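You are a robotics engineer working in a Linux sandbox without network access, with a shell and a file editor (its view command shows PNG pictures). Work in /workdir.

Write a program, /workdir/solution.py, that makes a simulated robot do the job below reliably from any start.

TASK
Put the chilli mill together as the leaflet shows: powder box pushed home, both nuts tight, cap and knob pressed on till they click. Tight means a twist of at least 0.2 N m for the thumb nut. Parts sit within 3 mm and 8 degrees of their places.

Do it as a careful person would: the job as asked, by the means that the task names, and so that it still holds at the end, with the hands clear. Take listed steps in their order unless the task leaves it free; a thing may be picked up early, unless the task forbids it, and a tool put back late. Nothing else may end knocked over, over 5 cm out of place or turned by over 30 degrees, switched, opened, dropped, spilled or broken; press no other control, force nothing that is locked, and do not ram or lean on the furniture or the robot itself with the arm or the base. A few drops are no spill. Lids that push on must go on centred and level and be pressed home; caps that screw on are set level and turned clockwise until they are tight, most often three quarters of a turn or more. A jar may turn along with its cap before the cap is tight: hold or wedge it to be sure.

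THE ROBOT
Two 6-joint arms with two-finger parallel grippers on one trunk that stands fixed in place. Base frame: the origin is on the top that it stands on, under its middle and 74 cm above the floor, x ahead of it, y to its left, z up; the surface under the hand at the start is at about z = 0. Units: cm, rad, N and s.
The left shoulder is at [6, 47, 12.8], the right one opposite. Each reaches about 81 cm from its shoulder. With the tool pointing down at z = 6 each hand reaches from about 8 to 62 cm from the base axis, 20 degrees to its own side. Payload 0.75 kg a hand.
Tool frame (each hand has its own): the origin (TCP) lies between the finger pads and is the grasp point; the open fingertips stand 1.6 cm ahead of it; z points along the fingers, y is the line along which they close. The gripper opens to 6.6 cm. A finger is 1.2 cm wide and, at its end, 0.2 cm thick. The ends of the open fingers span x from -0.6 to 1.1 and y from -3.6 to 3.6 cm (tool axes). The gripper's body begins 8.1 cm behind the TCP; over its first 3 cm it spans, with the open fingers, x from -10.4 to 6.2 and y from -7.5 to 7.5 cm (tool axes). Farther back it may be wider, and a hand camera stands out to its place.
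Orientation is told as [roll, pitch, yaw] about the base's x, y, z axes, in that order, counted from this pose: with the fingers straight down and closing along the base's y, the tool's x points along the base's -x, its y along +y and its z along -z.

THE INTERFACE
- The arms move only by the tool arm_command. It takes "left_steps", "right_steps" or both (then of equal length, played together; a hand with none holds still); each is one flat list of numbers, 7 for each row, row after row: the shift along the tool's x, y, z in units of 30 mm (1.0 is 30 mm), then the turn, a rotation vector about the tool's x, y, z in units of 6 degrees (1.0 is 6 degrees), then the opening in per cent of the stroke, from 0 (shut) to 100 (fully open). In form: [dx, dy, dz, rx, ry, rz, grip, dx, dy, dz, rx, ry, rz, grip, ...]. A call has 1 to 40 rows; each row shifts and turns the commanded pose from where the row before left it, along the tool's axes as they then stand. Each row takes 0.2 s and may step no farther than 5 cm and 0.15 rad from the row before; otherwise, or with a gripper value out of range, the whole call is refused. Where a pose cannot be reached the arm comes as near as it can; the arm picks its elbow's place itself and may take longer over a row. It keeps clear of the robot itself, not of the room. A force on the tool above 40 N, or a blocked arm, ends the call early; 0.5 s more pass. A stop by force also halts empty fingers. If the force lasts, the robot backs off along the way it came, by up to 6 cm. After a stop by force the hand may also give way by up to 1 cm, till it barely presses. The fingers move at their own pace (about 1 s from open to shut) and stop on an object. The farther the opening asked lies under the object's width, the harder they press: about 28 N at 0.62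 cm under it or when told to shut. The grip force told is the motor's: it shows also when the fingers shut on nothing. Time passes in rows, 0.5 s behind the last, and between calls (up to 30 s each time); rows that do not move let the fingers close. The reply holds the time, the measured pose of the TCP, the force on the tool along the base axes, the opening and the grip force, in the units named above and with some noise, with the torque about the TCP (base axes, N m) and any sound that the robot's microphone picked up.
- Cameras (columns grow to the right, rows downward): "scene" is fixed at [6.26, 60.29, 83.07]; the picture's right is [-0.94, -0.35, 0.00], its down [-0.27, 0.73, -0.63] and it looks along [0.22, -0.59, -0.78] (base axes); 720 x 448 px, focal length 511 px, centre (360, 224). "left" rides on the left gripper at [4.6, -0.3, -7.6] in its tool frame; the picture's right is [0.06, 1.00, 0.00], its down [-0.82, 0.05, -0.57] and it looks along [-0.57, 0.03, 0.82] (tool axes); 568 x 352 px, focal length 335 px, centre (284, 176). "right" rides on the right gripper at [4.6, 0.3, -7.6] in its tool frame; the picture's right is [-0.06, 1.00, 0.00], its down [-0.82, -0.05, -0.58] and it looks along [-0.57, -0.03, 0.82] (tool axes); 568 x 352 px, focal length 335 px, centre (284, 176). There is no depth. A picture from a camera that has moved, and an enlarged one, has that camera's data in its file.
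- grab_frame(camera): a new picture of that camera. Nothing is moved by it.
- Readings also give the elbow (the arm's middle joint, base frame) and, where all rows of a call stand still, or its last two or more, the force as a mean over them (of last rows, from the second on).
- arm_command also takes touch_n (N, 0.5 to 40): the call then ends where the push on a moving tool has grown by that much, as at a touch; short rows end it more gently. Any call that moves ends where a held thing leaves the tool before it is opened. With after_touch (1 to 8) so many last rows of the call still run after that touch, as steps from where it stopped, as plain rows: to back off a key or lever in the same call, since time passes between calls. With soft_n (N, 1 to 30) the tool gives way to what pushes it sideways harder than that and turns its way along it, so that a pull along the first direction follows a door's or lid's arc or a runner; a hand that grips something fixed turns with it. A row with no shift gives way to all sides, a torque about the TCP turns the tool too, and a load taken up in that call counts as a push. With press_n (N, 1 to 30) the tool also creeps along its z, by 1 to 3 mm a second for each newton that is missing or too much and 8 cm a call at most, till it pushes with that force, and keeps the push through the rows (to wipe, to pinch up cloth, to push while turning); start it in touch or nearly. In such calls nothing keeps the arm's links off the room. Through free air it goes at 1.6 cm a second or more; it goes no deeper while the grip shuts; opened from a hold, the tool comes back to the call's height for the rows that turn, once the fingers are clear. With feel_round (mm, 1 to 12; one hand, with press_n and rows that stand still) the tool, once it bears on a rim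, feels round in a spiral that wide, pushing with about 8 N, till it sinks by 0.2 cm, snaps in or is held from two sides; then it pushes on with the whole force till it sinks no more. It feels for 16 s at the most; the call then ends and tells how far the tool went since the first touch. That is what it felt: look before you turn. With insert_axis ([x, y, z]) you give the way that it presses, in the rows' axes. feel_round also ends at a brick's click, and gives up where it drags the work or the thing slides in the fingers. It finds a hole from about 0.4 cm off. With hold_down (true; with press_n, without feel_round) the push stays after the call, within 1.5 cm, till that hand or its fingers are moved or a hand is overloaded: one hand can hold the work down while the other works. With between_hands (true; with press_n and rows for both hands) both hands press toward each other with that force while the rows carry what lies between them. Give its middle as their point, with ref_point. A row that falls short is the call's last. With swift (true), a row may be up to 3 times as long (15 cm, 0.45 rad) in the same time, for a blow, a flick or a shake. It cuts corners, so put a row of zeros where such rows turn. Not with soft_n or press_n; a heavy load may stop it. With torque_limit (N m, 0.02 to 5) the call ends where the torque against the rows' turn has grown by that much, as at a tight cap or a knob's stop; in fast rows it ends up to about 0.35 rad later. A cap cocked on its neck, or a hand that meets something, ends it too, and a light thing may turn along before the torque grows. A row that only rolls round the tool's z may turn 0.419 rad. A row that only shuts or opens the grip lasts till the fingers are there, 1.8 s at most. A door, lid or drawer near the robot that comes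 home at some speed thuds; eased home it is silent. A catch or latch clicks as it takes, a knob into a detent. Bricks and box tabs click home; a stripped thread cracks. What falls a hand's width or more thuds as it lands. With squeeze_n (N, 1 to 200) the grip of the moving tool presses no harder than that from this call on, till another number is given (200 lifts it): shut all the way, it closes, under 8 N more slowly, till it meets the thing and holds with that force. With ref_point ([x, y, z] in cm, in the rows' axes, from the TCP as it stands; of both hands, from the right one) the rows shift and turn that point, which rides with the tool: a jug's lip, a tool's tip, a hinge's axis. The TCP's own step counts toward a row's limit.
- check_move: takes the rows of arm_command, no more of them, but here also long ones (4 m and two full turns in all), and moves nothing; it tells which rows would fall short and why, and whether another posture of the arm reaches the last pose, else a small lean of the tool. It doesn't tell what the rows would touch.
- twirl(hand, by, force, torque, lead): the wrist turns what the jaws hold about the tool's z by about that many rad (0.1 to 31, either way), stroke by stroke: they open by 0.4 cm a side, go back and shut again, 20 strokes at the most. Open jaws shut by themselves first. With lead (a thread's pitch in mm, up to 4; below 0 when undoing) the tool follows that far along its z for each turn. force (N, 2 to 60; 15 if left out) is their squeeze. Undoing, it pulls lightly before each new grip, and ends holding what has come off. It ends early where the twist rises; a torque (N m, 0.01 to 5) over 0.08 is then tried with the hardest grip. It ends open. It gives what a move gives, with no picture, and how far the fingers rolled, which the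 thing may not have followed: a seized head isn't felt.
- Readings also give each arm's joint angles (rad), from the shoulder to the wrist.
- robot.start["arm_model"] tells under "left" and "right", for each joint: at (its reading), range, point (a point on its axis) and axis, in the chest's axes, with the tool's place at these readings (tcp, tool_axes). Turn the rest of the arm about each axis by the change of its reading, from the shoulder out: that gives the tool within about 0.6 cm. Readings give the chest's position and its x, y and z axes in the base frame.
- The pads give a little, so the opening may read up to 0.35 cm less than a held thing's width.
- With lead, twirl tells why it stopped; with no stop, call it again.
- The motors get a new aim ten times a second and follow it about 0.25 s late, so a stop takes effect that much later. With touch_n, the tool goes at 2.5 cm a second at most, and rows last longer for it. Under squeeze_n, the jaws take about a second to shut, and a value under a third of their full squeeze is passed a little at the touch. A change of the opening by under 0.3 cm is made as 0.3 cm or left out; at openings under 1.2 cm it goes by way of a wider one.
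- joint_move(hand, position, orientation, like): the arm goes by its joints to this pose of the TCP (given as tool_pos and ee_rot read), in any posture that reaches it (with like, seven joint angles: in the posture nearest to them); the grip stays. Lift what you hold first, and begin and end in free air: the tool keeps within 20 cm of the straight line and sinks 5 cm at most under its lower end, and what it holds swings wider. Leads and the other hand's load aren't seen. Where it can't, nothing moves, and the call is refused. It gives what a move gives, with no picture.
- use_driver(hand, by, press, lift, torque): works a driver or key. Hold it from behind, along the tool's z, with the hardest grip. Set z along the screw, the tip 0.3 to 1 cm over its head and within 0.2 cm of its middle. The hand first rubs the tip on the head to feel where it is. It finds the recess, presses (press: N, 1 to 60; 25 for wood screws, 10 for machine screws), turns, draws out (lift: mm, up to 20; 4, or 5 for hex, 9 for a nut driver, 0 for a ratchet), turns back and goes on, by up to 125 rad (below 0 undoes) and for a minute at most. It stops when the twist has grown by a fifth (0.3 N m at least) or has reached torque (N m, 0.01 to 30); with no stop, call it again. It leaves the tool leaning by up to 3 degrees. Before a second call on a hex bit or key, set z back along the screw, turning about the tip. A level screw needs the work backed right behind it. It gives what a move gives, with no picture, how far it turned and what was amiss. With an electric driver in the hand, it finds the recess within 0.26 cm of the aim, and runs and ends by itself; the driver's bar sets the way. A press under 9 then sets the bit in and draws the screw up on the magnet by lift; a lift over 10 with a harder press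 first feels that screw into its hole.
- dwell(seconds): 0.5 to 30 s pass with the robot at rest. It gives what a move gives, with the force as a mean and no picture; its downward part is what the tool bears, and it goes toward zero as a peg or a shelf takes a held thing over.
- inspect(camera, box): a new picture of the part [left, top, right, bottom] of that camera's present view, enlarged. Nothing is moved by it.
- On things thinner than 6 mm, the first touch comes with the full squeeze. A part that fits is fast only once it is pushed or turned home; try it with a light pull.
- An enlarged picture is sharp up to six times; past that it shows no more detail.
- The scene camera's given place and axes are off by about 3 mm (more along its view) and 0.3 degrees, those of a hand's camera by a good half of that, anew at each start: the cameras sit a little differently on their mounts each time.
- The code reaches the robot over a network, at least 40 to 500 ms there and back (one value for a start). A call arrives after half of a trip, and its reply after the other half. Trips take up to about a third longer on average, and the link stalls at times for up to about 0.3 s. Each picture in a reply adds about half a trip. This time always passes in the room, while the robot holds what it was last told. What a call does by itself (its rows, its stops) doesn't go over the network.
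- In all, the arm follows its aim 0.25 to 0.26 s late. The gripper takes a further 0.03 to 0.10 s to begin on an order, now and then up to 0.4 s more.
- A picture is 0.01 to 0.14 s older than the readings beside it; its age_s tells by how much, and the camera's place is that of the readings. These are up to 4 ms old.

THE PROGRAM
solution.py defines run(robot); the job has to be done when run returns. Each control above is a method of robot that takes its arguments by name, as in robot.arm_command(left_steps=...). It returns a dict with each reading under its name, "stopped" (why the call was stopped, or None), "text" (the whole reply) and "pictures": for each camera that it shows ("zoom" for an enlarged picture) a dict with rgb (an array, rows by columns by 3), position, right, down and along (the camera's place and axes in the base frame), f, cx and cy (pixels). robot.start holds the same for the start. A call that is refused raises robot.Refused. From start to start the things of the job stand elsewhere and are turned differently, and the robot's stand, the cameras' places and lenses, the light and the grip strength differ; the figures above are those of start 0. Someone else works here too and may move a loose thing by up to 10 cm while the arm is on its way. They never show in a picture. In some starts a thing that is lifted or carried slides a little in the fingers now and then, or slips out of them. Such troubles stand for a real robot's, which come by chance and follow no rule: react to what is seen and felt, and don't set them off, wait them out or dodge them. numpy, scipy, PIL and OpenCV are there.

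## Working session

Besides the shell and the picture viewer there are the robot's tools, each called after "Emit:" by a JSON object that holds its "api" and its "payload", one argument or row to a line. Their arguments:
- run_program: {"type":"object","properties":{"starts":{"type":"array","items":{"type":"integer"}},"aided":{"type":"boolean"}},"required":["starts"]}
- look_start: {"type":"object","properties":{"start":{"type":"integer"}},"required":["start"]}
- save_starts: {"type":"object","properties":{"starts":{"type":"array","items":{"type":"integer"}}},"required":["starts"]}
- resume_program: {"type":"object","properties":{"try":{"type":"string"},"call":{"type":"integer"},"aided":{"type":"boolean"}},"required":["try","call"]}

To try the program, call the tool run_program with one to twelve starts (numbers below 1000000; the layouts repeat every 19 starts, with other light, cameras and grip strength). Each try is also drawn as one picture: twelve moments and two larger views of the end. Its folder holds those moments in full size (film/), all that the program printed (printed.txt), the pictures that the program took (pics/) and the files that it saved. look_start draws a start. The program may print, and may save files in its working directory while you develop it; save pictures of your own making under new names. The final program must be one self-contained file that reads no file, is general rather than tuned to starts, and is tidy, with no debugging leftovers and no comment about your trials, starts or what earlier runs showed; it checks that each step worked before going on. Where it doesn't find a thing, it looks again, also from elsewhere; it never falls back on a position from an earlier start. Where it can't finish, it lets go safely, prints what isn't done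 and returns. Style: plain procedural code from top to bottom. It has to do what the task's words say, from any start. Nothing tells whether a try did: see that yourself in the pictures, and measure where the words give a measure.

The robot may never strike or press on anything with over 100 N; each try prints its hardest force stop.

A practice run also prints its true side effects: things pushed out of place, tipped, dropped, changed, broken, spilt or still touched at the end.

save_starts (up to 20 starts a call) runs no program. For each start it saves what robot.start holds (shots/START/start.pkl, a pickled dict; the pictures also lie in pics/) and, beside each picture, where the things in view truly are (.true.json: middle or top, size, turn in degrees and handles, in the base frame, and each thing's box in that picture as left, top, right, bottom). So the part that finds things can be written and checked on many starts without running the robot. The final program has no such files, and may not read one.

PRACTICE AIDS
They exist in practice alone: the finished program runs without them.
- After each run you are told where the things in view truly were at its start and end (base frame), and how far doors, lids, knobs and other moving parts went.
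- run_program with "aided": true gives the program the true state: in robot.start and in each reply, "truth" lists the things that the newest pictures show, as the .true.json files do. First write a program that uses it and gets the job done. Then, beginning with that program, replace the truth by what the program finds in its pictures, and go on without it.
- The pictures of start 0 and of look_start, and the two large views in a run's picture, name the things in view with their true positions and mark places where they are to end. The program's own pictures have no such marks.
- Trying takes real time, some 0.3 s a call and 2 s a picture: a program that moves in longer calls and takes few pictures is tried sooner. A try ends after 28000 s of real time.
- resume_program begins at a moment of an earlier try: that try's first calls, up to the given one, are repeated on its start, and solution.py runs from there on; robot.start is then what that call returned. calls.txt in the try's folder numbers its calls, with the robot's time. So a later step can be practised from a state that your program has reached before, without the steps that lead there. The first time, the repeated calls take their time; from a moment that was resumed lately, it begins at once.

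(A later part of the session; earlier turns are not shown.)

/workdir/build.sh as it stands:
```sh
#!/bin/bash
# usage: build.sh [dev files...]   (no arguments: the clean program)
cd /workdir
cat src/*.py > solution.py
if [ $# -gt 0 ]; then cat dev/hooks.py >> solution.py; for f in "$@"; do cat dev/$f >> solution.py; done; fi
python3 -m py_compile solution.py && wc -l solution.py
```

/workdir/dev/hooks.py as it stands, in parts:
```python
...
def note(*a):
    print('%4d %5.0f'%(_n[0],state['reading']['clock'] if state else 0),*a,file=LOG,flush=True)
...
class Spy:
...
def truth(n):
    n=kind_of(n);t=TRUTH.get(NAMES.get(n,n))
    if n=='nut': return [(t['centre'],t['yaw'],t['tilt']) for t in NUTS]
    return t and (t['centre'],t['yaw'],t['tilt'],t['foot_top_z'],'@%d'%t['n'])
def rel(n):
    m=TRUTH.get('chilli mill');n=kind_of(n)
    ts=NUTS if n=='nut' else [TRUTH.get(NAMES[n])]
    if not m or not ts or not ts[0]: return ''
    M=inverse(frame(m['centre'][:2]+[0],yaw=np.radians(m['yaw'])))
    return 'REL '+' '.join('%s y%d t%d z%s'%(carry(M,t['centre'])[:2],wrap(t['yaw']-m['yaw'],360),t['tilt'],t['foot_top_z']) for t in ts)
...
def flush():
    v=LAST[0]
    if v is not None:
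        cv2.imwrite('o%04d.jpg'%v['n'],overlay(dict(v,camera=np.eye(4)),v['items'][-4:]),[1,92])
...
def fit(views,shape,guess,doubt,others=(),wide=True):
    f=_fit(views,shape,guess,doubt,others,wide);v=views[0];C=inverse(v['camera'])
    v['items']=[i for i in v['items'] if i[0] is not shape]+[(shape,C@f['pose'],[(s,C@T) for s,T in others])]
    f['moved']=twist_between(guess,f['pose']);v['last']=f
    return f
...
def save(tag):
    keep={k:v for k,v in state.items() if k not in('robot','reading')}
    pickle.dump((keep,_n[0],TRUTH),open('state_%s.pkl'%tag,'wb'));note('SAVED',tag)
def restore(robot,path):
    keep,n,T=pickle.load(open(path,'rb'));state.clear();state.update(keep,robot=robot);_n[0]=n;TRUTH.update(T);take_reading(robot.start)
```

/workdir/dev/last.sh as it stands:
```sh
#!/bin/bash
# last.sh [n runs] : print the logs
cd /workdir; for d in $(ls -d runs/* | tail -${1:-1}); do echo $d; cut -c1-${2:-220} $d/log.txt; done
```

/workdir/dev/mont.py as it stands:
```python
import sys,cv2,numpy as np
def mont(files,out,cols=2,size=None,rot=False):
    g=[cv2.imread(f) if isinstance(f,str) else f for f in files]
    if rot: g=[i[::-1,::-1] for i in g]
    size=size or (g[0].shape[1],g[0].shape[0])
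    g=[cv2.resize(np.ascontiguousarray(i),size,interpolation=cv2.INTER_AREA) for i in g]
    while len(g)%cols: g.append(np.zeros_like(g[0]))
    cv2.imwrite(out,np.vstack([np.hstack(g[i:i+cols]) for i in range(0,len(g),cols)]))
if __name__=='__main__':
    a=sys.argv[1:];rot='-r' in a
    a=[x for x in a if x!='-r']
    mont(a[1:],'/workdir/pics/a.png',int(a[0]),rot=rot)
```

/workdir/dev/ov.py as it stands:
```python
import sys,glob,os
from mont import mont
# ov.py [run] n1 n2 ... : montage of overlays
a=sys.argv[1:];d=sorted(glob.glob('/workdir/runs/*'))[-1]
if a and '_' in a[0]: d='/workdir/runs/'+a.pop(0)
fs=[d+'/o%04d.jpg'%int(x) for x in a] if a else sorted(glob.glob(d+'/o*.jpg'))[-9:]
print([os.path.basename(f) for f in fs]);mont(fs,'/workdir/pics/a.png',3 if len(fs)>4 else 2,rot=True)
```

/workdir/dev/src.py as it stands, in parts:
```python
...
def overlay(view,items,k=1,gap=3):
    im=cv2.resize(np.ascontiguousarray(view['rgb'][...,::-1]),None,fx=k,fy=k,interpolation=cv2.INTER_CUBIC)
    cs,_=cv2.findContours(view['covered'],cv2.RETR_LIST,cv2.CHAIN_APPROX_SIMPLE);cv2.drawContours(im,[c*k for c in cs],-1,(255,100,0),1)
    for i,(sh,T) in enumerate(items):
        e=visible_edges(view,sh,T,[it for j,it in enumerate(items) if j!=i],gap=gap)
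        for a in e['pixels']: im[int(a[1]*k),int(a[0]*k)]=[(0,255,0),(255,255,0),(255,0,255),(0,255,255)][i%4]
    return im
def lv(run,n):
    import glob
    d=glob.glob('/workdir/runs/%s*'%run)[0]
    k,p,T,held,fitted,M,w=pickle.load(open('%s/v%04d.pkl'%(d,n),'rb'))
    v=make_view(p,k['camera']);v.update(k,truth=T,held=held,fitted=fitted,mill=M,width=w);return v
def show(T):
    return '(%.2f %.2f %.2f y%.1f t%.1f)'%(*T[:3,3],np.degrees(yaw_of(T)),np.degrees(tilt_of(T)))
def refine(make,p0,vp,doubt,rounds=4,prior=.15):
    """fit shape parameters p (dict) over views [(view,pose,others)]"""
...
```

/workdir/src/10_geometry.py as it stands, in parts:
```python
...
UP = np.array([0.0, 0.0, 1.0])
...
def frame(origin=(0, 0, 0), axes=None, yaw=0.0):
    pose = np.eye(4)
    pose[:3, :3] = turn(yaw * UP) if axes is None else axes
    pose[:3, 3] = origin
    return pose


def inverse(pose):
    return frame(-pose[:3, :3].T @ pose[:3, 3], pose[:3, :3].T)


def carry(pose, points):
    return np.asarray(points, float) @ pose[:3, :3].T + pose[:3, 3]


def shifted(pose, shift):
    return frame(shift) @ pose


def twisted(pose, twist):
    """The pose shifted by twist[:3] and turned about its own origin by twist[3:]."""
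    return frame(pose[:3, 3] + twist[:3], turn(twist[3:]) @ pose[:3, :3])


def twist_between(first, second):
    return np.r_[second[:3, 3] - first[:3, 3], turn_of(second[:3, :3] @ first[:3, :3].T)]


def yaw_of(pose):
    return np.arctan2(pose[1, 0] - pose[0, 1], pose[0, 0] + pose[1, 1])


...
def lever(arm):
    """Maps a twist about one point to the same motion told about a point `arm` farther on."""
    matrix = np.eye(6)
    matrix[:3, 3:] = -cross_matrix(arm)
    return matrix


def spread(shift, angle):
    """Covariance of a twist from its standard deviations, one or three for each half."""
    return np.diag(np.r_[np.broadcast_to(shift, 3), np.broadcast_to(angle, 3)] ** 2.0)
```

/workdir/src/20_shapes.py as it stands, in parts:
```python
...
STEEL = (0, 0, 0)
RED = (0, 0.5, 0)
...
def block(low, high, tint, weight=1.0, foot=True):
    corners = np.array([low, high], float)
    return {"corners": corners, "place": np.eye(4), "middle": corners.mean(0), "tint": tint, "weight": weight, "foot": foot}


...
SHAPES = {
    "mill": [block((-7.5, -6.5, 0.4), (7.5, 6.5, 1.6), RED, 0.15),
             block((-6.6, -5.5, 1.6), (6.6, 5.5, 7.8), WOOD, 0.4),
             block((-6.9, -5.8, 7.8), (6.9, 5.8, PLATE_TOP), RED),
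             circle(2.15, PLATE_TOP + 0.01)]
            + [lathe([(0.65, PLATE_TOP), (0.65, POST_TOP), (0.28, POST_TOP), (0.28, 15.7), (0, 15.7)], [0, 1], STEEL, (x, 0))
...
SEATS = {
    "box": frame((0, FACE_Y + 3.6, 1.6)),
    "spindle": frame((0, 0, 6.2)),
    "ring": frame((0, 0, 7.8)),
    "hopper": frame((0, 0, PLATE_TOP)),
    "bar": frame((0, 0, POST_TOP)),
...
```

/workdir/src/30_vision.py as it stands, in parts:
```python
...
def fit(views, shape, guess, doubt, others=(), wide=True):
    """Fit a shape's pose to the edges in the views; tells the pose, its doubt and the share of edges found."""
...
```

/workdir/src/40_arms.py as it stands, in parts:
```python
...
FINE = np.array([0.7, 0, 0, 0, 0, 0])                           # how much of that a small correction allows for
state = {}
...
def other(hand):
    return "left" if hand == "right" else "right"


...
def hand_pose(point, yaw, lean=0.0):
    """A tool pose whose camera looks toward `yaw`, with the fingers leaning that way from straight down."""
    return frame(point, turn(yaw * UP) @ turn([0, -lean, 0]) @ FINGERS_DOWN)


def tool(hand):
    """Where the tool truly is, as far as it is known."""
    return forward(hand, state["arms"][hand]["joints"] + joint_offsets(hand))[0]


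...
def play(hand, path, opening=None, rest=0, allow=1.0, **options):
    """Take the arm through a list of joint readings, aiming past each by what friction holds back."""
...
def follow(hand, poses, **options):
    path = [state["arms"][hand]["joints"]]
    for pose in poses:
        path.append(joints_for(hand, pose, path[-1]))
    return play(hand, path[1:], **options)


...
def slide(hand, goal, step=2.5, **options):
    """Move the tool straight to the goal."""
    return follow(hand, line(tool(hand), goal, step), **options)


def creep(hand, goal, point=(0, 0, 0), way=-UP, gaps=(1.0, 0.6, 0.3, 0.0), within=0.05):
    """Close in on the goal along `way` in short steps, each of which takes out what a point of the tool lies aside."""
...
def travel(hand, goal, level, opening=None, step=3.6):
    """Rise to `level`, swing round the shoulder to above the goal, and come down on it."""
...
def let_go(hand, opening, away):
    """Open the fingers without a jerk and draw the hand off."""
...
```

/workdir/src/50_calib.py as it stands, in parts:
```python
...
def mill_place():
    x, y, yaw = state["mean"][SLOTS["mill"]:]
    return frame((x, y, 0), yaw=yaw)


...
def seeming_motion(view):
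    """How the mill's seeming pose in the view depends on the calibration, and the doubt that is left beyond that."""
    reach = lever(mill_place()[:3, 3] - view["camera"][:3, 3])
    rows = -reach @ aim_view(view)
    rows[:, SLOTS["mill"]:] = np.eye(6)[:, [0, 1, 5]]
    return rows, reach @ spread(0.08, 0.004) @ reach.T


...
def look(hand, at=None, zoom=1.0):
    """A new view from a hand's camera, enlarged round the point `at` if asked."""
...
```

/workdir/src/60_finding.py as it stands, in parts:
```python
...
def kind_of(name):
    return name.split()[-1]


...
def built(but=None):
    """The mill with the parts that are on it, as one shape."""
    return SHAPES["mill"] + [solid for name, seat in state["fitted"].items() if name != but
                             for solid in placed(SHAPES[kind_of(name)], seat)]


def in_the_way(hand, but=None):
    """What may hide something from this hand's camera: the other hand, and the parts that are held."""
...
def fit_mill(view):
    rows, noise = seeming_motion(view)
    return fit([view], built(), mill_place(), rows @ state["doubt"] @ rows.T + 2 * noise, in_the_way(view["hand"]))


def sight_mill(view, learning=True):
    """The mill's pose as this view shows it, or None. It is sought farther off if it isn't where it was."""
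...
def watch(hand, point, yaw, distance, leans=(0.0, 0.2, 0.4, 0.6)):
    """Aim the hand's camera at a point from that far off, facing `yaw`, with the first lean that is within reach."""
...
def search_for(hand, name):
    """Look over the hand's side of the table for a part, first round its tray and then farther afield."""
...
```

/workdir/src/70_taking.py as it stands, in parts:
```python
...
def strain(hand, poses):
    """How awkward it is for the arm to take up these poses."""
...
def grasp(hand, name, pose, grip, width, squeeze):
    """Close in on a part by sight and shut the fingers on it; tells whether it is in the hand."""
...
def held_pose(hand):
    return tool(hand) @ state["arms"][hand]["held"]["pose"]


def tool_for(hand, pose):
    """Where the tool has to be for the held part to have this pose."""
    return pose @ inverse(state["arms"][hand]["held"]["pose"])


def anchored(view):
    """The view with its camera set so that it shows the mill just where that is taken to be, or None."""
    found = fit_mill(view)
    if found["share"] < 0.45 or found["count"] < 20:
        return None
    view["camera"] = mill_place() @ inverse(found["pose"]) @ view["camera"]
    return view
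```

Emit:
{"api": "resume_program", "payload": {
  "try": "013_start29",
  "call": 69,
  "aided": true
}}

```text
start 29: the program ran to its end; ended at 129 s after 23 calls; force stops 0; side effects: ml drawer is still touched; picture: runs/015_start29/film.png
truly, at the start (base frame, cm): chilli mill middle [31.2, 9.6, 7.9], turned -27.0 degrees; powder box middle [24.2, 30.3, 2.4], turned -93.0 degrees; burr spindle middle [38.2, 26.9, 7.5], turned -93.0 degrees; ring burr middle [24.1, 42.3, 1.5], turned -93.0 degrees; brass hopper middle [36.5, 40.0, 2.8], turned -93.0 degrees; red bridge bar middle [40.0, -16.0, 1.6], turned -90.0 degrees; white spacer middle [24.0, -24.0, 1.4], turned -90.0 degrees; black crank middle [40.4, -34.4, 1.8], turned 171.0 degrees; thumb nut middle [24.0, -11.0, 1.1], turned -90.0 degrees; thumb nut middle [24.0, -17.5, 1.1], turned -90.0 degrees; domed cap middle [24.0, -30.0, 1.4], turned -90.0 degrees; wooden crank knob middle [33.5, -29.0, 2.2], turned -90.0 degrees; crank tray middle [31.5, -21.0, 0.7], turned -90.0 degrees; leaflet middle [58.6, 8.0, 13.3], turned -91.0 degrees; burr tray middle [30.8, 37.4, 1.2], turned -93.0 degrees
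truly, at the end (base frame, cm): chilli mill middle [18.6, 3.1, 7.9], turned 166.0 degrees; powder box middle [27.7, 17.7, 3.8], turned -114.0 degrees; burr spindle middle [37.5, 16.7, 7.5], turned -95.0 degrees; brass hopper middle [36.0, 30.0, 2.8], turned -94.0 degrees; red bridge bar middle [40.0, -16.0, 1.6], turned -90.0 degrees; white spacer middle [24.0, -24.0, 1.4], turned -90.0 degrees; black crank middle [40.4, -34.4, 1.8], turned 171.0 degrees; thumb nut middle [24.0, -11.0, 1.1], turned -90.0 degrees; thumb nut middle [24.0, -17.5, 1.1], turned -90.0 degrees; domed cap middle [24.0, -30.0, 1.4], turned -90.0 degrees; wooden crank knob middle [33.5, -29.0, 2.2], turned -90.0 degrees; burr tray middle [30.3, 27.3, 1.2], turned -94.0 degrees; crank tray middle [31.5, -21.0, 0.7], turned -90.0 degrees; leaflet middle [58.6, 8.0, 13.3], turned -91.0 degrees
```

```bash
cd /workdir; dev/last.sh; cd dev; python3 ov.py
```

```text
runs/015_start29
  71   106 (24.65 30.38 0.51 y-93.9 t0.6) ([24.2, 30.3, 2.4], -93.0, 0, [0.4, 4.4], '@71')
  86   122 True 1.68 (24.87 30.62 0.49 y-93.2 t1.0)
  89   124 (24.83 30.66 4.49 y-92.8 t1.2) (24.77 30.69 4.36 y-90.9 t6.7) 0.3449767502978228 ([24.0, 30.3, 5.1], -94.0, 16, [1.6, 8.7], '@89')
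  90   128 False
  91   128 left (-0.11 -11.16 0.88 y0.1 t0.4) (-0.09 -11.02 1.42 y1.2 t12.5) 0.5251913607879278 REL [ -5.3  -16.37] y79 t13 z[0.4, 7.3]
  92   128 right (-0.11 -11.16 0.88 y0.1 t0.4) (-0.11 -11.16 0.88 y0.1 t0.4) 0.0 REL [ -5.3  -16.37] y80 t13 z[0.4, 7.3]
  92   128 SAVED a
['o0071.jpg', 'o0073.jpg', 'o0075.jpg', 'o0087.jpg', 'o0089.jpg', 'o0091.jpg', 'o0092.jpg']
```

View /workdir/runs/015_start29/film.png

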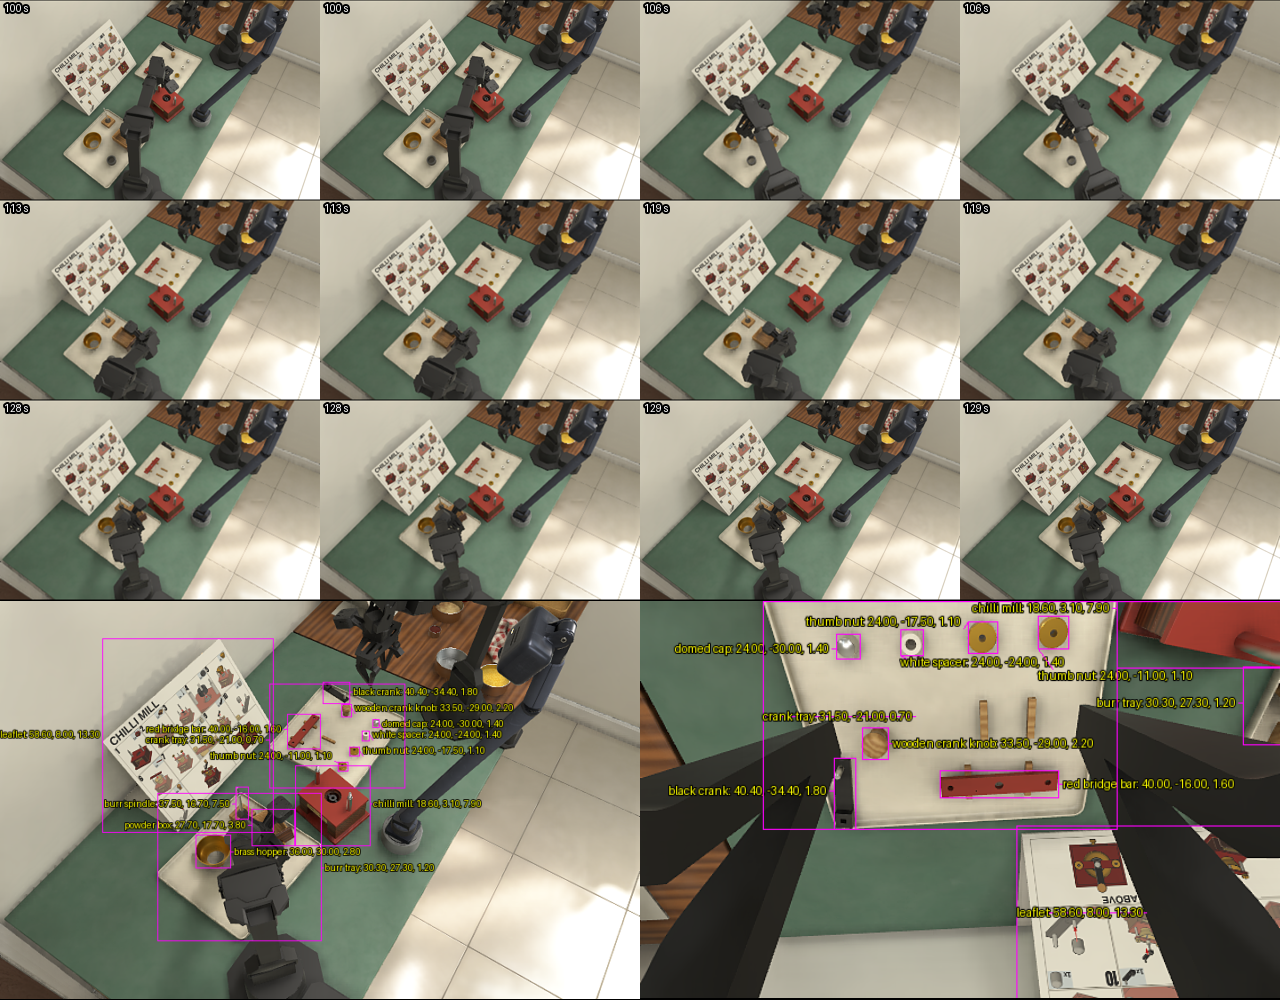

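View /workdir/pics/a.png

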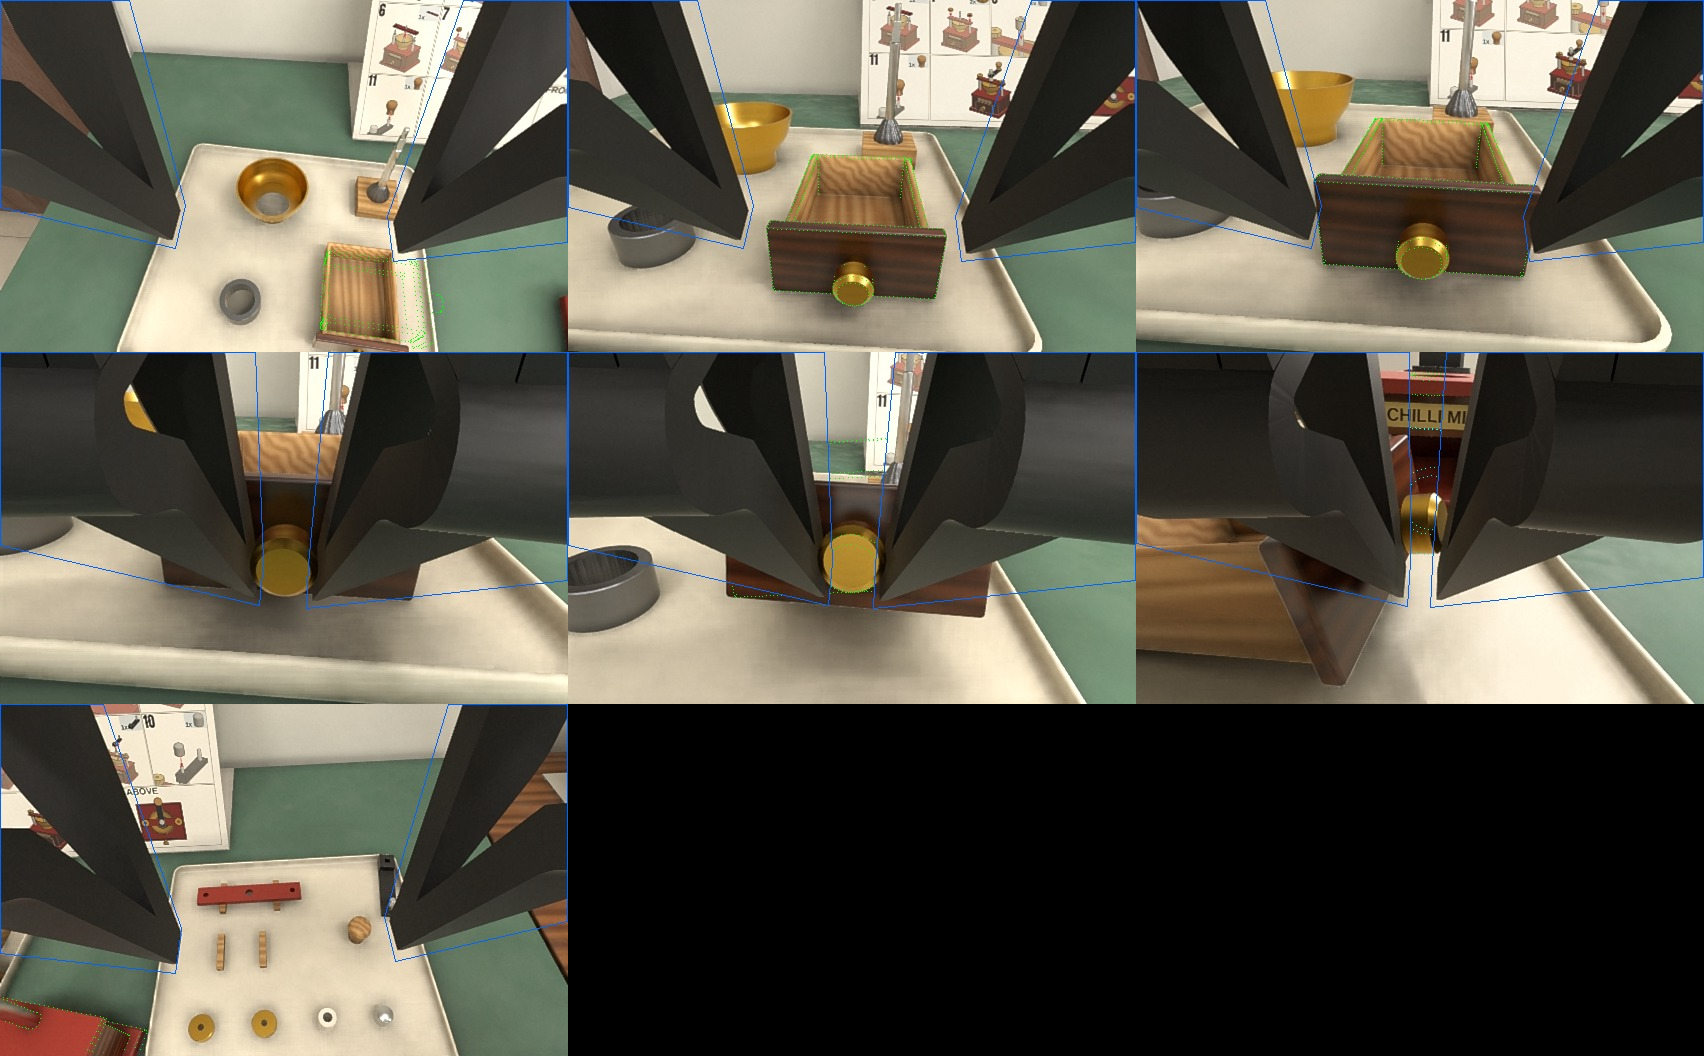

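```bash
cd /workdir; cat > dev/t1.py <<'E'
def own(h,name,seat,sh=.2,an=.05):
    v=anchored(look(h))
    if not v: note('no anchor');return
    f=fit([v],SHAPES[kind_of(name)],held_pose(h),spread(sh,an),[(built(),mill_place())]+in_the_way(h,name))
    note(h,show(inverse(seat)@held_pose(h)),show(inverse(seat)@f['pose']),'%.2f %d'%(f['share'],f['count']),np.sqrt(np.diag(f['doubt'])[:3]),rel(name))
    state['arms'][h]['held']['pose']=inverse(tool(h))@f['pose']
def run(robot):
    robot=Spy(robot);restore(robot,'/workdir/runs/013_start29/state_mill.pkl')
    try:
        h='left';P=search_for(h,'box');note(show(P),truth('box'))
        seat=mill_place()@SEATS['box'];out=-seat[:3,1]
        grips=[hand_pose((-1.9*np.cos(y),-3.7,3.0),y) for y in (0,np.pi)]
        grip=min(grips,key=lambda g:strain(h,[P@g,seat@g]));note([strain(h,[P@g,seat@g]) for g in grips])
        ok=grasp(h,'box',P,grip,1.0,200);note(ok,state['arms'][h]['width'],show(held_pose(h)))
        slide(h,shifted(tool(h),4*UP),1.0)
        v=look(h);f=fit([v],SHAPES['box'],held_pose(h),spread(.15,.1));note(show(held_pose(h)),show(f['pose']),f['share'],truth('box'))
        hover=shifted(seat,10.6*out+2*UP)
        travel(h,tool_for(h,hover),10)
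        own(h,'box',seat)
        creep(h,tool_for(h,shifted(seat,10.0*out+.3*UP)))
        own(h,'box',seat)
        save('a')
    except Exception: note(traceback.format_exc())
    flush()
E
./build.sh t1.py
```

```text
1340 solution.py
```

Emit:
{"api": "resume_program", "payload": {
  "try": "013_start29",
  "call": 69,
  "aided": true
}}

```text
start 29: the program ran to its end; ended at 131 s after 23 calls; force stops 0; side effects: ml drawer is still touched; picture: runs/016_start29/film.png
truly, at the start (base frame, cm): chilli mill middle [31.2, 9.6, 7.9], turned -27.0 degrees; powder box middle [24.2, 30.3, 2.4], turned -93.0 degrees; burr spindle middle [38.2, 26.9, 7.5], turned -93.0 degrees; ring burr middle [24.1, 42.3, 1.5], turned -93.0 degrees; brass hopper middle [36.5, 40.0, 2.8], turned -93.0 degrees; red bridge bar middle [40.0, -16.0, 1.6], turned -90.0 degrees; white spacer middle [24.0, -24.0, 1.4], turned -90.0 degrees; black crank middle [40.4, -34.4, 1.8], turned 171.0 degrees; thumb nut middle [24.0, -11.0, 1.1], turned -90.0 degrees; thumb nut middle [24.0, -17.5, 1.1], turned -90.0 degrees; domed cap middle [24.0, -30.0, 1.4], turned -90.0 degrees; wooden crank knob middle [33.5, -29.0, 2.2], turned -90.0 degrees; crank tray middle [31.5, -21.0, 0.7], turned -90.0 degrees; leaflet middle [58.6, 8.0, 13.3], turned -91.0 degrees; burr tray middle [30.8, 37.4, 1.2], turned -93.0 degrees
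truly, at the end (base frame, cm): chilli mill middle [18.6, 3.1, 7.9], turned 166.0 degrees; powder box middle [21.5, 14.9, 3.8], turned 166.0 degrees; burr spindle middle [38.2, 26.9, 7.5], turned -93.0 degrees; ring burr middle [24.1, 42.3, 1.5], turned -93.0 degrees; brass hopper middle [36.5, 40.0, 2.8], turned -93.0 degrees; red bridge bar middle [40.0, -16.0, 1.6], turned -90.0 degrees; white spacer middle [24.0, -24.0, 1.4], turned -90.0 degrees; black crank middle [40.4, -34.4, 1.8], turned 171.0 degrees; thumb nut middle [24.0, -11.0, 1.1], turned -90.0 degrees; thumb nut middle [24.0, -17.5, 1.1], turned -90.0 degrees; domed cap middle [24.0, -30.0, 1.4], turned -90.0 degrees; wooden crank knob middle [33.5, -29.0, 2.2], turned -90.0 degrees; burr tray middle [30.8, 37.4, 1.2], turned -93.0 degrees; crank tray middle [31.5, -21.0, 0.7], turned -90.0 degrees; leaflet middle [58.6, 8.0, 13.3], turned -91.0 degrees
```

```bash
cd /workdir; dev/last.sh; cd dev; sed -i 's/\[-9:\]/[-6:]/' ov.py; python3 ov.py
```

```text
runs/016_start29
  71   106 (24.65 30.40 0.51 y-93.8 t0.5) ([24.2, 30.3, 2.4], -93.0, 0, [0.4, 4.4], '@71')
  71   106 [np.float64(0.5635151141392531), np.float64(0.6760281972644102)]
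  82   120 True 1.04 (24.64 30.37 0.40 y-93.5 t0.2)
  84   122 (24.51 30.54 4.37 y-93.2 t0.4) (24.48 30.53 4.34 y-93.0 t0.9) 0.7400495830243726 ([24.1, 30.4, 6.4], -93.0, 0, [4.3, 8.4], '@84')
  86   127 no anchor
  92   130 no anchor
  92   130 SAVED a
['o0071.jpg', 'o0073.jpg', 'o0075.jpg', 'o0084.jpg', 'o0086.jpg', 'o0092.jpg']
```

View /workdir/pics/a.png

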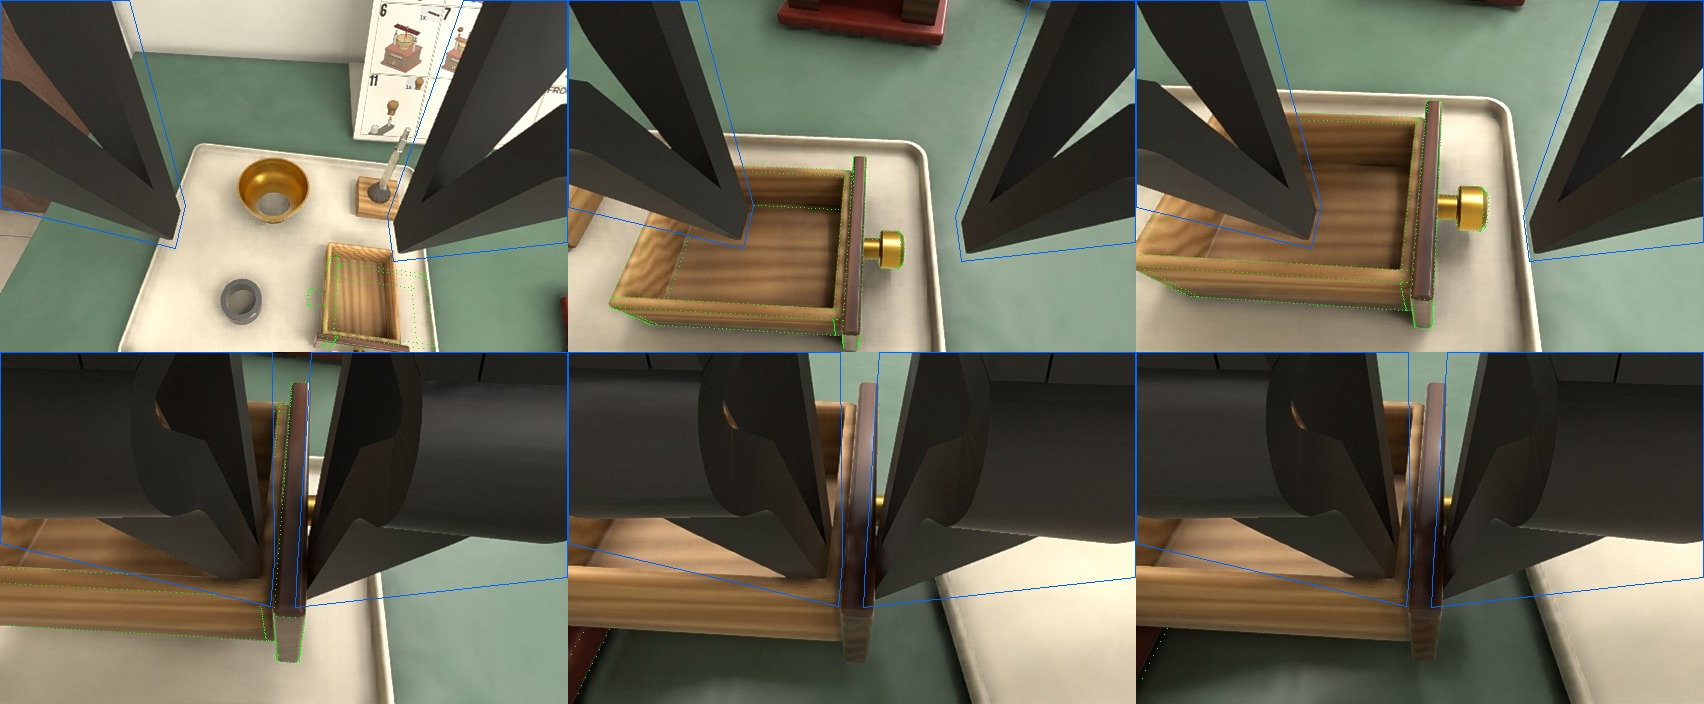

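```bash
cd /workdir; cat > dev/t1.py <<'E'
def run(robot):
    robot=Spy(robot);restore(robot,'/workdir/runs/016_start29/state_a.pkl')
    try:
        h='left';seat=mill_place()@SEATS['box'];out=-seat[:3,1]
        def st(tag): note(tag,show(inverse(seat)@held_pose(h)),state['reading'][h+'_force'],state['arms'][h]['width'])
        st('start')
        creep(h,tool_for(h,seat@frame((.25,-9.65,.15))),way=-out,gaps=(.2,0));st('off')
        ax=[float(x) for x in -out@tool(h)[:3,:3]]
        r=play(h,[],rest=3,press_n=8,feel_round=4,insert_axis=ax);st('felt');print(r['text'])
        look(h);note(rel('box'),truth('mill'))
        save('a')
    except Exception: note(traceback.format_exc())
    flush()
E
./build.sh t1.py
```

```text
1329 solution.py
```

Emit:
{"api": "resume_program", "payload": {
  "try": "016_start29",
  "call": 92,
  "aided": true
}}

```text
start 29: the program ran to its end; ended at 150 s after 8 calls; force stops 0; side effects: ml drawer is still touched; picture: runs/017_start29/film.png
truly, at the start (base frame, cm): chilli mill middle [31.2, 9.6, 7.9], turned -27.0 degrees; powder box middle [24.2, 30.3, 2.4], turned -93.0 degrees; burr spindle middle [38.2, 26.9, 7.5], turned -93.0 degrees; ring burr middle [24.1, 42.3, 1.5], turned -93.0 degrees; brass hopper middle [36.5, 40.0, 2.8], turned -93.0 degrees; red bridge bar middle [40.0, -16.0, 1.6], turned -90.0 degrees; white spacer middle [24.0, -24.0, 1.4], turned -90.0 degrees; black crank middle [40.4, -34.4, 1.8], turned 171.0 degrees; thumb nut middle [24.0, -11.0, 1.1], turned -90.0 degrees; thumb nut middle [24.0, -17.5, 1.1], turned -90.0 degrees; domed cap middle [24.0, -30.0, 1.4], turned -90.0 degrees; wooden crank knob middle [33.5, -29.0, 2.2], turned -90.0 degrees; crank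 tray middle [31.5, -21.0, 0.7], turned -90.0 degrees; leaflet middle [58.6, 8.0, 13.3], turned -91.0 degrees; burr tray middle [30.8, 37.4, 1.2], turned -93.0 degrees
truly, at the end (base frame, cm): chilli mill middle [18.3, 2.6, 7.9], turned 167.0 degrees; powder box middle [20.8, 13.8, 3.7], turned 167.0 degrees; burr spindle middle [38.2, 26.9, 7.5], turned -93.0 degrees; ring burr middle [24.1, 42.3, 1.5], turned -93.0 degrees; brass hopper middle [36.5, 40.0, 2.8], turned -93.0 degrees; red bridge bar middle [40.0, -16.0, 1.6], turned -90.0 degrees; white spacer middle [24.0, -24.0, 1.4], turned -90.0 degrees; black crank middle [40.4, -34.4, 1.8], turned 171.0 degrees; thumb nut middle [24.0, -11.0, 1.1], turned -90.0 degrees; thumb nut middle [24.0, -17.5, 1.1], turned -90.0 degrees; domed cap middle [24.0, -30.0, 1.4], turned -90.0 degrees; wooden crank knob middle [33.5, -29.0, 2.2], turned -90.0 degrees; burr tray middle [30.8, 37.4, 1.2], turned -93.0 degrees; crank tray middle [31.5, -21.0, 0.7], turned -90.0 degrees; leaflet middle [58.6, 8.0, 13.3], turned -91.0 degrees
clock: 150.2
left_tool_pos: [23.38, 17.28, 4.7]
left_ee_rot: [-0.028, -0.066, 2.962]
left_force: [0.0, 0.4, -1.8]
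left_mean force: [2.5, 14.94, -1.19]
left_moment: [-0.24, -0.12, 0.01]
left_width: 1.04
left_finger_force: 22.9
left_joint angles: [1.025, 0.168, 0.0, 1.998, 0.035, 1.042, -2.318]
left_elbow: [11.61, 37.7, 41.41]
right_tool_pos: [21.13, -19.63, 30.51]
right_ee_rot: [0.014, -0.022, -0.044]
right_force: [0.5, 0.2, -0.3]
right_mean force: [0.2, 0.31, 0.1]
right_moment: [-0.03, -0.03, -0.02]
right_width: 6.61
right_finger_force: 0.1
right_joint angles: [1.075, -0.141, 0.0, 1.471, -0.014, 1.787, 1.114]
right_elbow: [6.8, -45.49, 43.3]
left joints allow a turn about the tool's z of: [0.698, -5.236]
the left tool went since the first touch: [-0.55, -0.46, -0.06]
chest position: [0.0, -0.0, 12.81]
chest axes: [[1.0, 0.0, 0.0], [0.0, 1.0, 0.0], [0.0, 0.0, 1.0]]
stopped in row 3 (left hand): it sank and bears again, or is held from two sides; the commanded pose is now the measured one
```

```bash
cd /workdir; dev/last.sh 1 420; tail -5 runs/017*/calls.txt | cut -c1-200
```

```text
runs/017_start29
  92   131 start (0.02 -10.08 0.25 y-0.1 t0.3) [1.6, -1.0, 3.0] 1.01
  98   135 off (0.28 -9.68 0.03 y0.1 t0.4) [-2.7, 4.4, -2.0] 1.01
  99   135    ! arm_command {'press_n': 8, 'feel_round': 4, 'insert_axis': [-0.0, 1.0, -0.01]} ['the left tool went since the first touch: [-0.55, -0.46, -0.06]', 'stopped in row 3 (left hand): it sank and bears again, or is held from two sides; cp is now the measured one']
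  99   150 felt (0.54 -8.92 0.02 y1.1 t2.6) [0.0, 0.4, -1.8] 1.04
 100   150 REL [  0.08 -11.48] y0 t1 z[1.6, 5.8] ([18.3, 2.6, 7.9], 167.0, 0, [0.0, 15.7], '@100')
 100   150 SAVED a
96 133.7 s arm_command
97 134.4 s arm_command
98 135.2 s arm_command
99 150.2 s arm_command
100 150.3 s grab_frame
```

```bash
cd /workdir; cat > dev/t1.py <<'E'
def run(robot):
    robot=Spy(robot);restore(robot,'/workdir/runs/013_start29/state_mill.pkl')
    try:
        h='left';M=mill_place();p=carry(M,(0,-5.5,3.4))
        for dy,lean,d in ((0,.7,20),(.45,.75,22)):
            note(watch(h,p,yaw_of(M)+np.pi/2+dy,d,(lean,lean-.1,lean-.2)))
            sight_mill(look(h));look(h,p,2.2)
    except Exception: note(traceback.format_exc())
    flush()
E
./build.sh t1.py
```

```text
1325 solution.py
```

Emit:
{"api": "resume_program", "payload": {
  "try": "013_start29",
  "call": 69
}}

```text
start 29: the program ran to its end; ended at 109 s after 6 calls; force stops 0; side effects: none; picture: runs/018_start29/film.png
truly, at the start (base frame, cm): chilli mill middle [31.2, 9.6, 7.9], turned -27.0 degrees; powder box middle [24.2, 30.3, 2.4], turned -93.0 degrees; burr spindle middle [38.2, 26.9, 7.5], turned -93.0 degrees; ring burr middle [24.1, 42.3, 1.5], turned -93.0 degrees; brass hopper middle [36.5, 40.0, 2.8], turned -93.0 degrees; red bridge bar middle [40.0, -16.0, 1.6], turned -90.0 degrees; white spacer middle [24.0, -24.0, 1.4], turned -90.0 degrees; black crank middle [40.4, -34.4, 1.8], turned 171.0 degrees; thumb nut middle [24.0, -11.0, 1.1], turned -90.0 degrees; thumb nut middle [24.0, -17.5, 1.1], turned -90.0 degrees; domed cap middle [24.0, -30.0, 1.4], turned -90.0 degrees; wooden crank knob middle [33.5, -29.0, 2.2], turned -90.0 degrees; crank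 tray middle [31.5, -21.0, 0.7], turned -90.0 degrees; leaflet middle [58.6, 8.0, 13.3], turned -91.0 degrees; burr tray middle [30.8, 37.4, 1.2], turned -93.0 degrees
truly, at the end (base frame, cm): chilli mill middle [18.6, 3.1, 7.9], turned 166.0 degrees; powder box middle [24.2, 30.3, 2.4], turned -93.0 degrees; burr spindle middle [38.2, 26.9, 7.5], turned -93.0 degrees; ring burr middle [24.1, 42.3, 1.5], turned -93.0 degrees; brass hopper middle [36.5, 40.0, 2.8], turned -93.0 degrees; red bridge bar middle [40.0, -16.0, 1.6], turned -90.0 degrees; white spacer middle [24.0, -24.0, 1.4], turned -90.0 degrees; black crank middle [40.4, -34.4, 1.8], turned 171.0 degrees; thumb nut middle [24.0, -11.0, 1.1], turned -90.0 degrees; thumb nut middle [24.0, -17.5, 1.1], turned -90.0 degrees; domed cap middle [24.0, -30.0, 1.4], turned -90.0 degrees; wooden crank knob middle [33.5, -29.0, 2.2], turned -90.0 degrees; burr tray middle [30.8, 37.4, 1.2], turned -93.0 degrees; crank tray middle [31.5, -21.0, 0.7], turned -90.0 degrees; leaflet middle [58.6, 8.0, 13.3], turned -91.0 degrees
```

```bash
cd /workdir; dev/last.sh; cd dev; python3 ov.py
```

```text
runs/018_start29
  70   105 True
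  71   105   mill l 0.76 183 [-0.14 -0.05  0.  ] (18.76 3.23 0.01 y165.9 t0.2) ([18.6, 3.1, 7.9], 166.0)
  73   109 True
  74   109   mill l 0.82 184 [-0.01 -0.01  0.01] (18.79 3.24 0.02 y166.0 t0.2) ([18.6, 3.1, 7.9], 166.0)
['o0071.jpg', 'o0072.jpg', 'o0074.jpg', 'o0075.jpg']
```

View /workdir/pics/a.png

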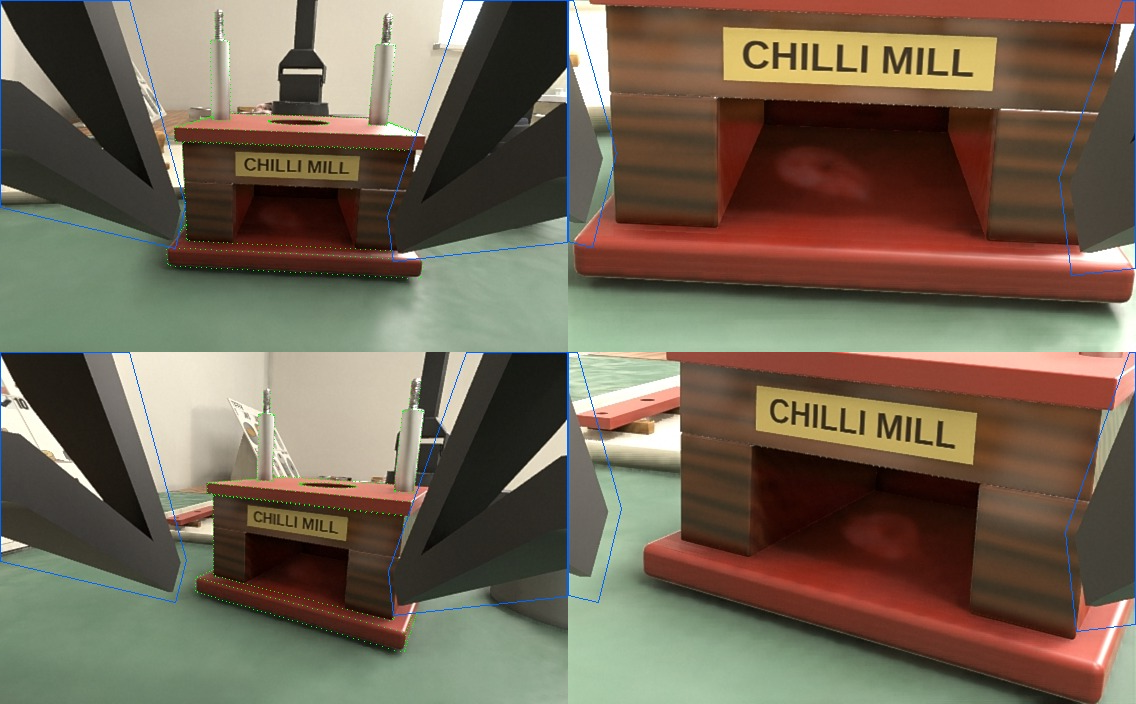

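```bash
cd /workdir/dev; cat > s5.py <<'E'
from src import *
def mk(p):
    o,h,w,b=p['o'],p['h'],p['w'],p['b']
    return [block((-7.5,-6.5,.4),(7.5,6.5,b),RED,.15),block((-w,-5.5,b),(-o,5.5,h),STEEL),block((o,-5.5,b),(w,5.5,h),STEEL),block((-w,-5.5,h),(w,5.5,7.8),STEEL)]+SHAPES['mill'][2:]
M=frame((18.78,3.23,0),yaw=np.radians(166))
vp=[(lv('018',n),M) for n in (71,72,74,75)]
p,vp=refine(mk,dict(o=3.7,h=5.25,w=6.6,b=1.6),vp,spread(.05,.003),5)
for v,P in vp: print(show(P))
mont([overlay(v,[(mk(p),P)]) for v,P in vp[1::2]],'/workdir/pics/a.png',2,rot=True)
E
python3 s5.py
```

```text
o=3.739(0.004) h=5.350(0.003) w=6.622(0.006) b=1.575(0.005) [0.8  0.77 0.75 0.71]
(18.69 3.17 -0.00 y166.1 t0.5)
(18.78 3.20 0.02 y166.0 t0.0)
(18.83 3.13 0.01 y166.0 t0.3)
(18.85 3.17 0.01 y165.8 t0.1)
```

```bash
cd /workdir; python3 - <<'E'
p='src/70_taking.py';s=open(p).read()
a=s.index('def anchored')
s=s[:a]+'''def anchor(view):
    """Set the view's camera so that it shows the mill just where that is taken to be; tells the doubt that is left."""
    found = fit_mill(view)
    if found["share"] < 0.45 or found["count"] < 25:
        rows, noise = seeming_motion(view)
        return rows @ state["doubt"] @ rows.T + noise
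    view["camera"] = mill_place() @ inverse(found["pose"]) @ view["camera"]
    return 2 * found["doubt"]


def measure(views, name, guess, doubt):
    """A part's pose beside the mill, from views with their own doubts; None if none of them shows it."""
    pose, total = guess, doubt
    for view, placing in views:
        others = [(built(name), mill_place())] + in_the_way(view["hand"], name)
        found = fit([view], SHAPES[kind_of(name)], pose, doubt, others)
        if found["share"] > 0.4 and found["count"] > 10:
            reach = lever(pose[:3, 3] - mill_place()[:3, 3])
            depth = np.r_[0.008 * (pose[:3, 3] - view["camera"][:3, 3]), 0, 0, 0]
            noise = 2 * found["doubt"] + reach @ placing @ reach.T + np.outer(depth, depth)
            gain = total @ np.linalg.inv(total + noise)
            pose, total = twisted(pose, gain @ twist_between(pose, found["pose"])), total - gain @ total
    return None if total is doubt else pose


def both_views(hand, point):
    return [(view, anchor(view)) for view in (look(hand), look(other(hand), point, 2.2))]


def gauge(hand, point):
    """Measure how the held part lies toward the mill, with both hands' cameras."""
    held = state["arms"][hand]["held"]
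    pose = measure(both_views(hand, point), held["name"], held_pose(hand), spread(0.25, 0.04))
    if pose is not None:
        held["pose"] = inverse(tool(hand)) @ pose
    return pose
'''
open(p,'w').write(s)
p='dev/hooks.py';s=open(p).read()
s=s.replace("v['items']=[i for i in v['items'] if i[0] is not shape]+","v['items']=[i for i in v['items'] if i[0][0] is not shape[0]]+")
s+='''
def inm(T): return show(inverse(mill_place())@T) if T is not None else None
_an=anchor
def anchor(view):
    c=view['camera'].copy();r=_an(view);f=view['last'];view['an']='A%.2f/%d%s'%(f['share'],f['count'],f['moved'][:3]@mill_place()[:3,:3]);return r
_me=measure
def measure(views,name,guess,doubt):
    p=_me(views,name,guess,doubt);note('  meas',name,inm(guess),'->',inm(p),rel(name))
    for v,_ in views:
        f=v['last'];note('     ',v['hand'][0],v.get('an'),'%.2f/%d'%(f['share'],f['count']),inm(f['pose']))
    return p
def st(tag,h):
    note(tag,inm(held_pose(h)) if state['arms'][h]['held'] else inm(tool(h)),state['reading'].get(h+'_mean force',state['reading'][h+'_force']),state['arms'][h]['width'])
'''
open(p,'w').write(s)
E
cat > dev/t1.py <<'E'
def run(robot):
    robot=Spy(robot);restore(robot,'/workdir/runs/016_start29/state_a.pkl')
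    try:
        h='left';seat=mill_place()@SEATS['box'];out=-seat[:3,1]
        p=carry(mill_place(),(0,-8,5))
        note(watch('right',p,yaw_of(seat)-np.pi/2,32,(.3,.4)))
        sight_mill(look('right'));seat=mill_place()@SEATS['box']
        gauge(h,p)
        at=lambda y,z=.12: tool_for(h,seat@frame((0,y,z)))
        tip=carry(state['arms'][h]['held']['pose'],(0,5.8,1.7))
        creep(h,at(-9.65),point=tip,way=-out,gaps=(.2,0));st('near',h)
        gauge(h,p)
        follow(h,[at(-9.3),at(-8.9),at(-8.4)],allow=FINE);st('in',h)
        gauge(h,p)
        slide(h,at(-4.0),1.0);st('far',h)
        gauge(h,p)
        let_go(h,2.2,7*UP)
        state['fitted']['box']=SEATS['box']@frame((0,-4,0))
        measure(both_views(h,p),'box',mill_place()@state['fitted']['box'],spread(.3,.04))
        save('a')
    except Exception: note(traceback.format_exc())
    flush()
E
./build.sh t1.py
```

```text
1380 solution.py
```

Emit:
{"api": "resume_program", "payload": {
  "try": "016_start29",
  "call": 92,
  "aided": true
}}

```text
start 29: the program ran to its end; ended at 150 s after 23 calls; force stops 0; side effects: none; picture: runs/019_start29/film.png
truly, at the start (base frame, cm): chilli mill middle [31.2, 9.6, 7.9], turned -27.0 degrees; powder box middle [24.2, 30.3, 2.4], turned -93.0 degrees; burr spindle middle [38.2, 26.9, 7.5], turned -93.0 degrees; ring burr middle [24.1, 42.3, 1.5], turned -93.0 degrees; brass hopper middle [36.5, 40.0, 2.8], turned -93.0 degrees; red bridge bar middle [40.0, -16.0, 1.6], turned -90.0 degrees; white spacer middle [24.0, -24.0, 1.4], turned -90.0 degrees; black crank middle [40.4, -34.4, 1.8], turned 171.0 degrees; thumb nut middle [24.0, -11.0, 1.1], turned -90.0 degrees; thumb nut middle [24.0, -17.5, 1.1],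 turned -90.0 degrees; domed cap middle [24.0, -30.0, 1.4], turned -90.0 degrees; wooden crank knob middle [33.5, -29.0, 2.2], turned -90.0 degrees; crank tray middle [31.5, -21.0, 0.7], turned -90.0 degrees; leaflet middle [58.6, 8.0, 13.3], turned -91.0 degrees; burr tray middle [30.8, 37.4, 1.2], turned -93.0 degrees
truly, at the end (base frame, cm): chilli mill middle [17.5, -1.1, 7.9], turned 164.0 degrees; powder box middle [21.0, 9.7, 3.0], turned 152.0 degrees; burr spindle middle [38.2, 26.9, 7.5], turned -93.0 degrees; ring burr middle [24.1, 42.3, 1.5], turned -93.0 degrees; brass hopper middle [36.5, 40.0, 2.8], turned -93.0 degrees; red bridge bar middle [39.7, -18.4, 1.6], turned -85.0 degrees; black crank middle [41.8, -36.7, 1.8], turned 176.0 degrees; thumb nut middle [23.3, -14.9, 1.1], turned -85.0 degrees; thumb nut middle [23.9, -21.4, 1.1], turned -85.0 degrees; burr tray middle [30.8, 37.4, 1.2], turned -93.0 degrees; crank tray middle [31.7, -24.2, 0.7], turned -85.0 degrees; leaflet middle [58.6, 8.0, 13.3], turned -91.0 degrees
```

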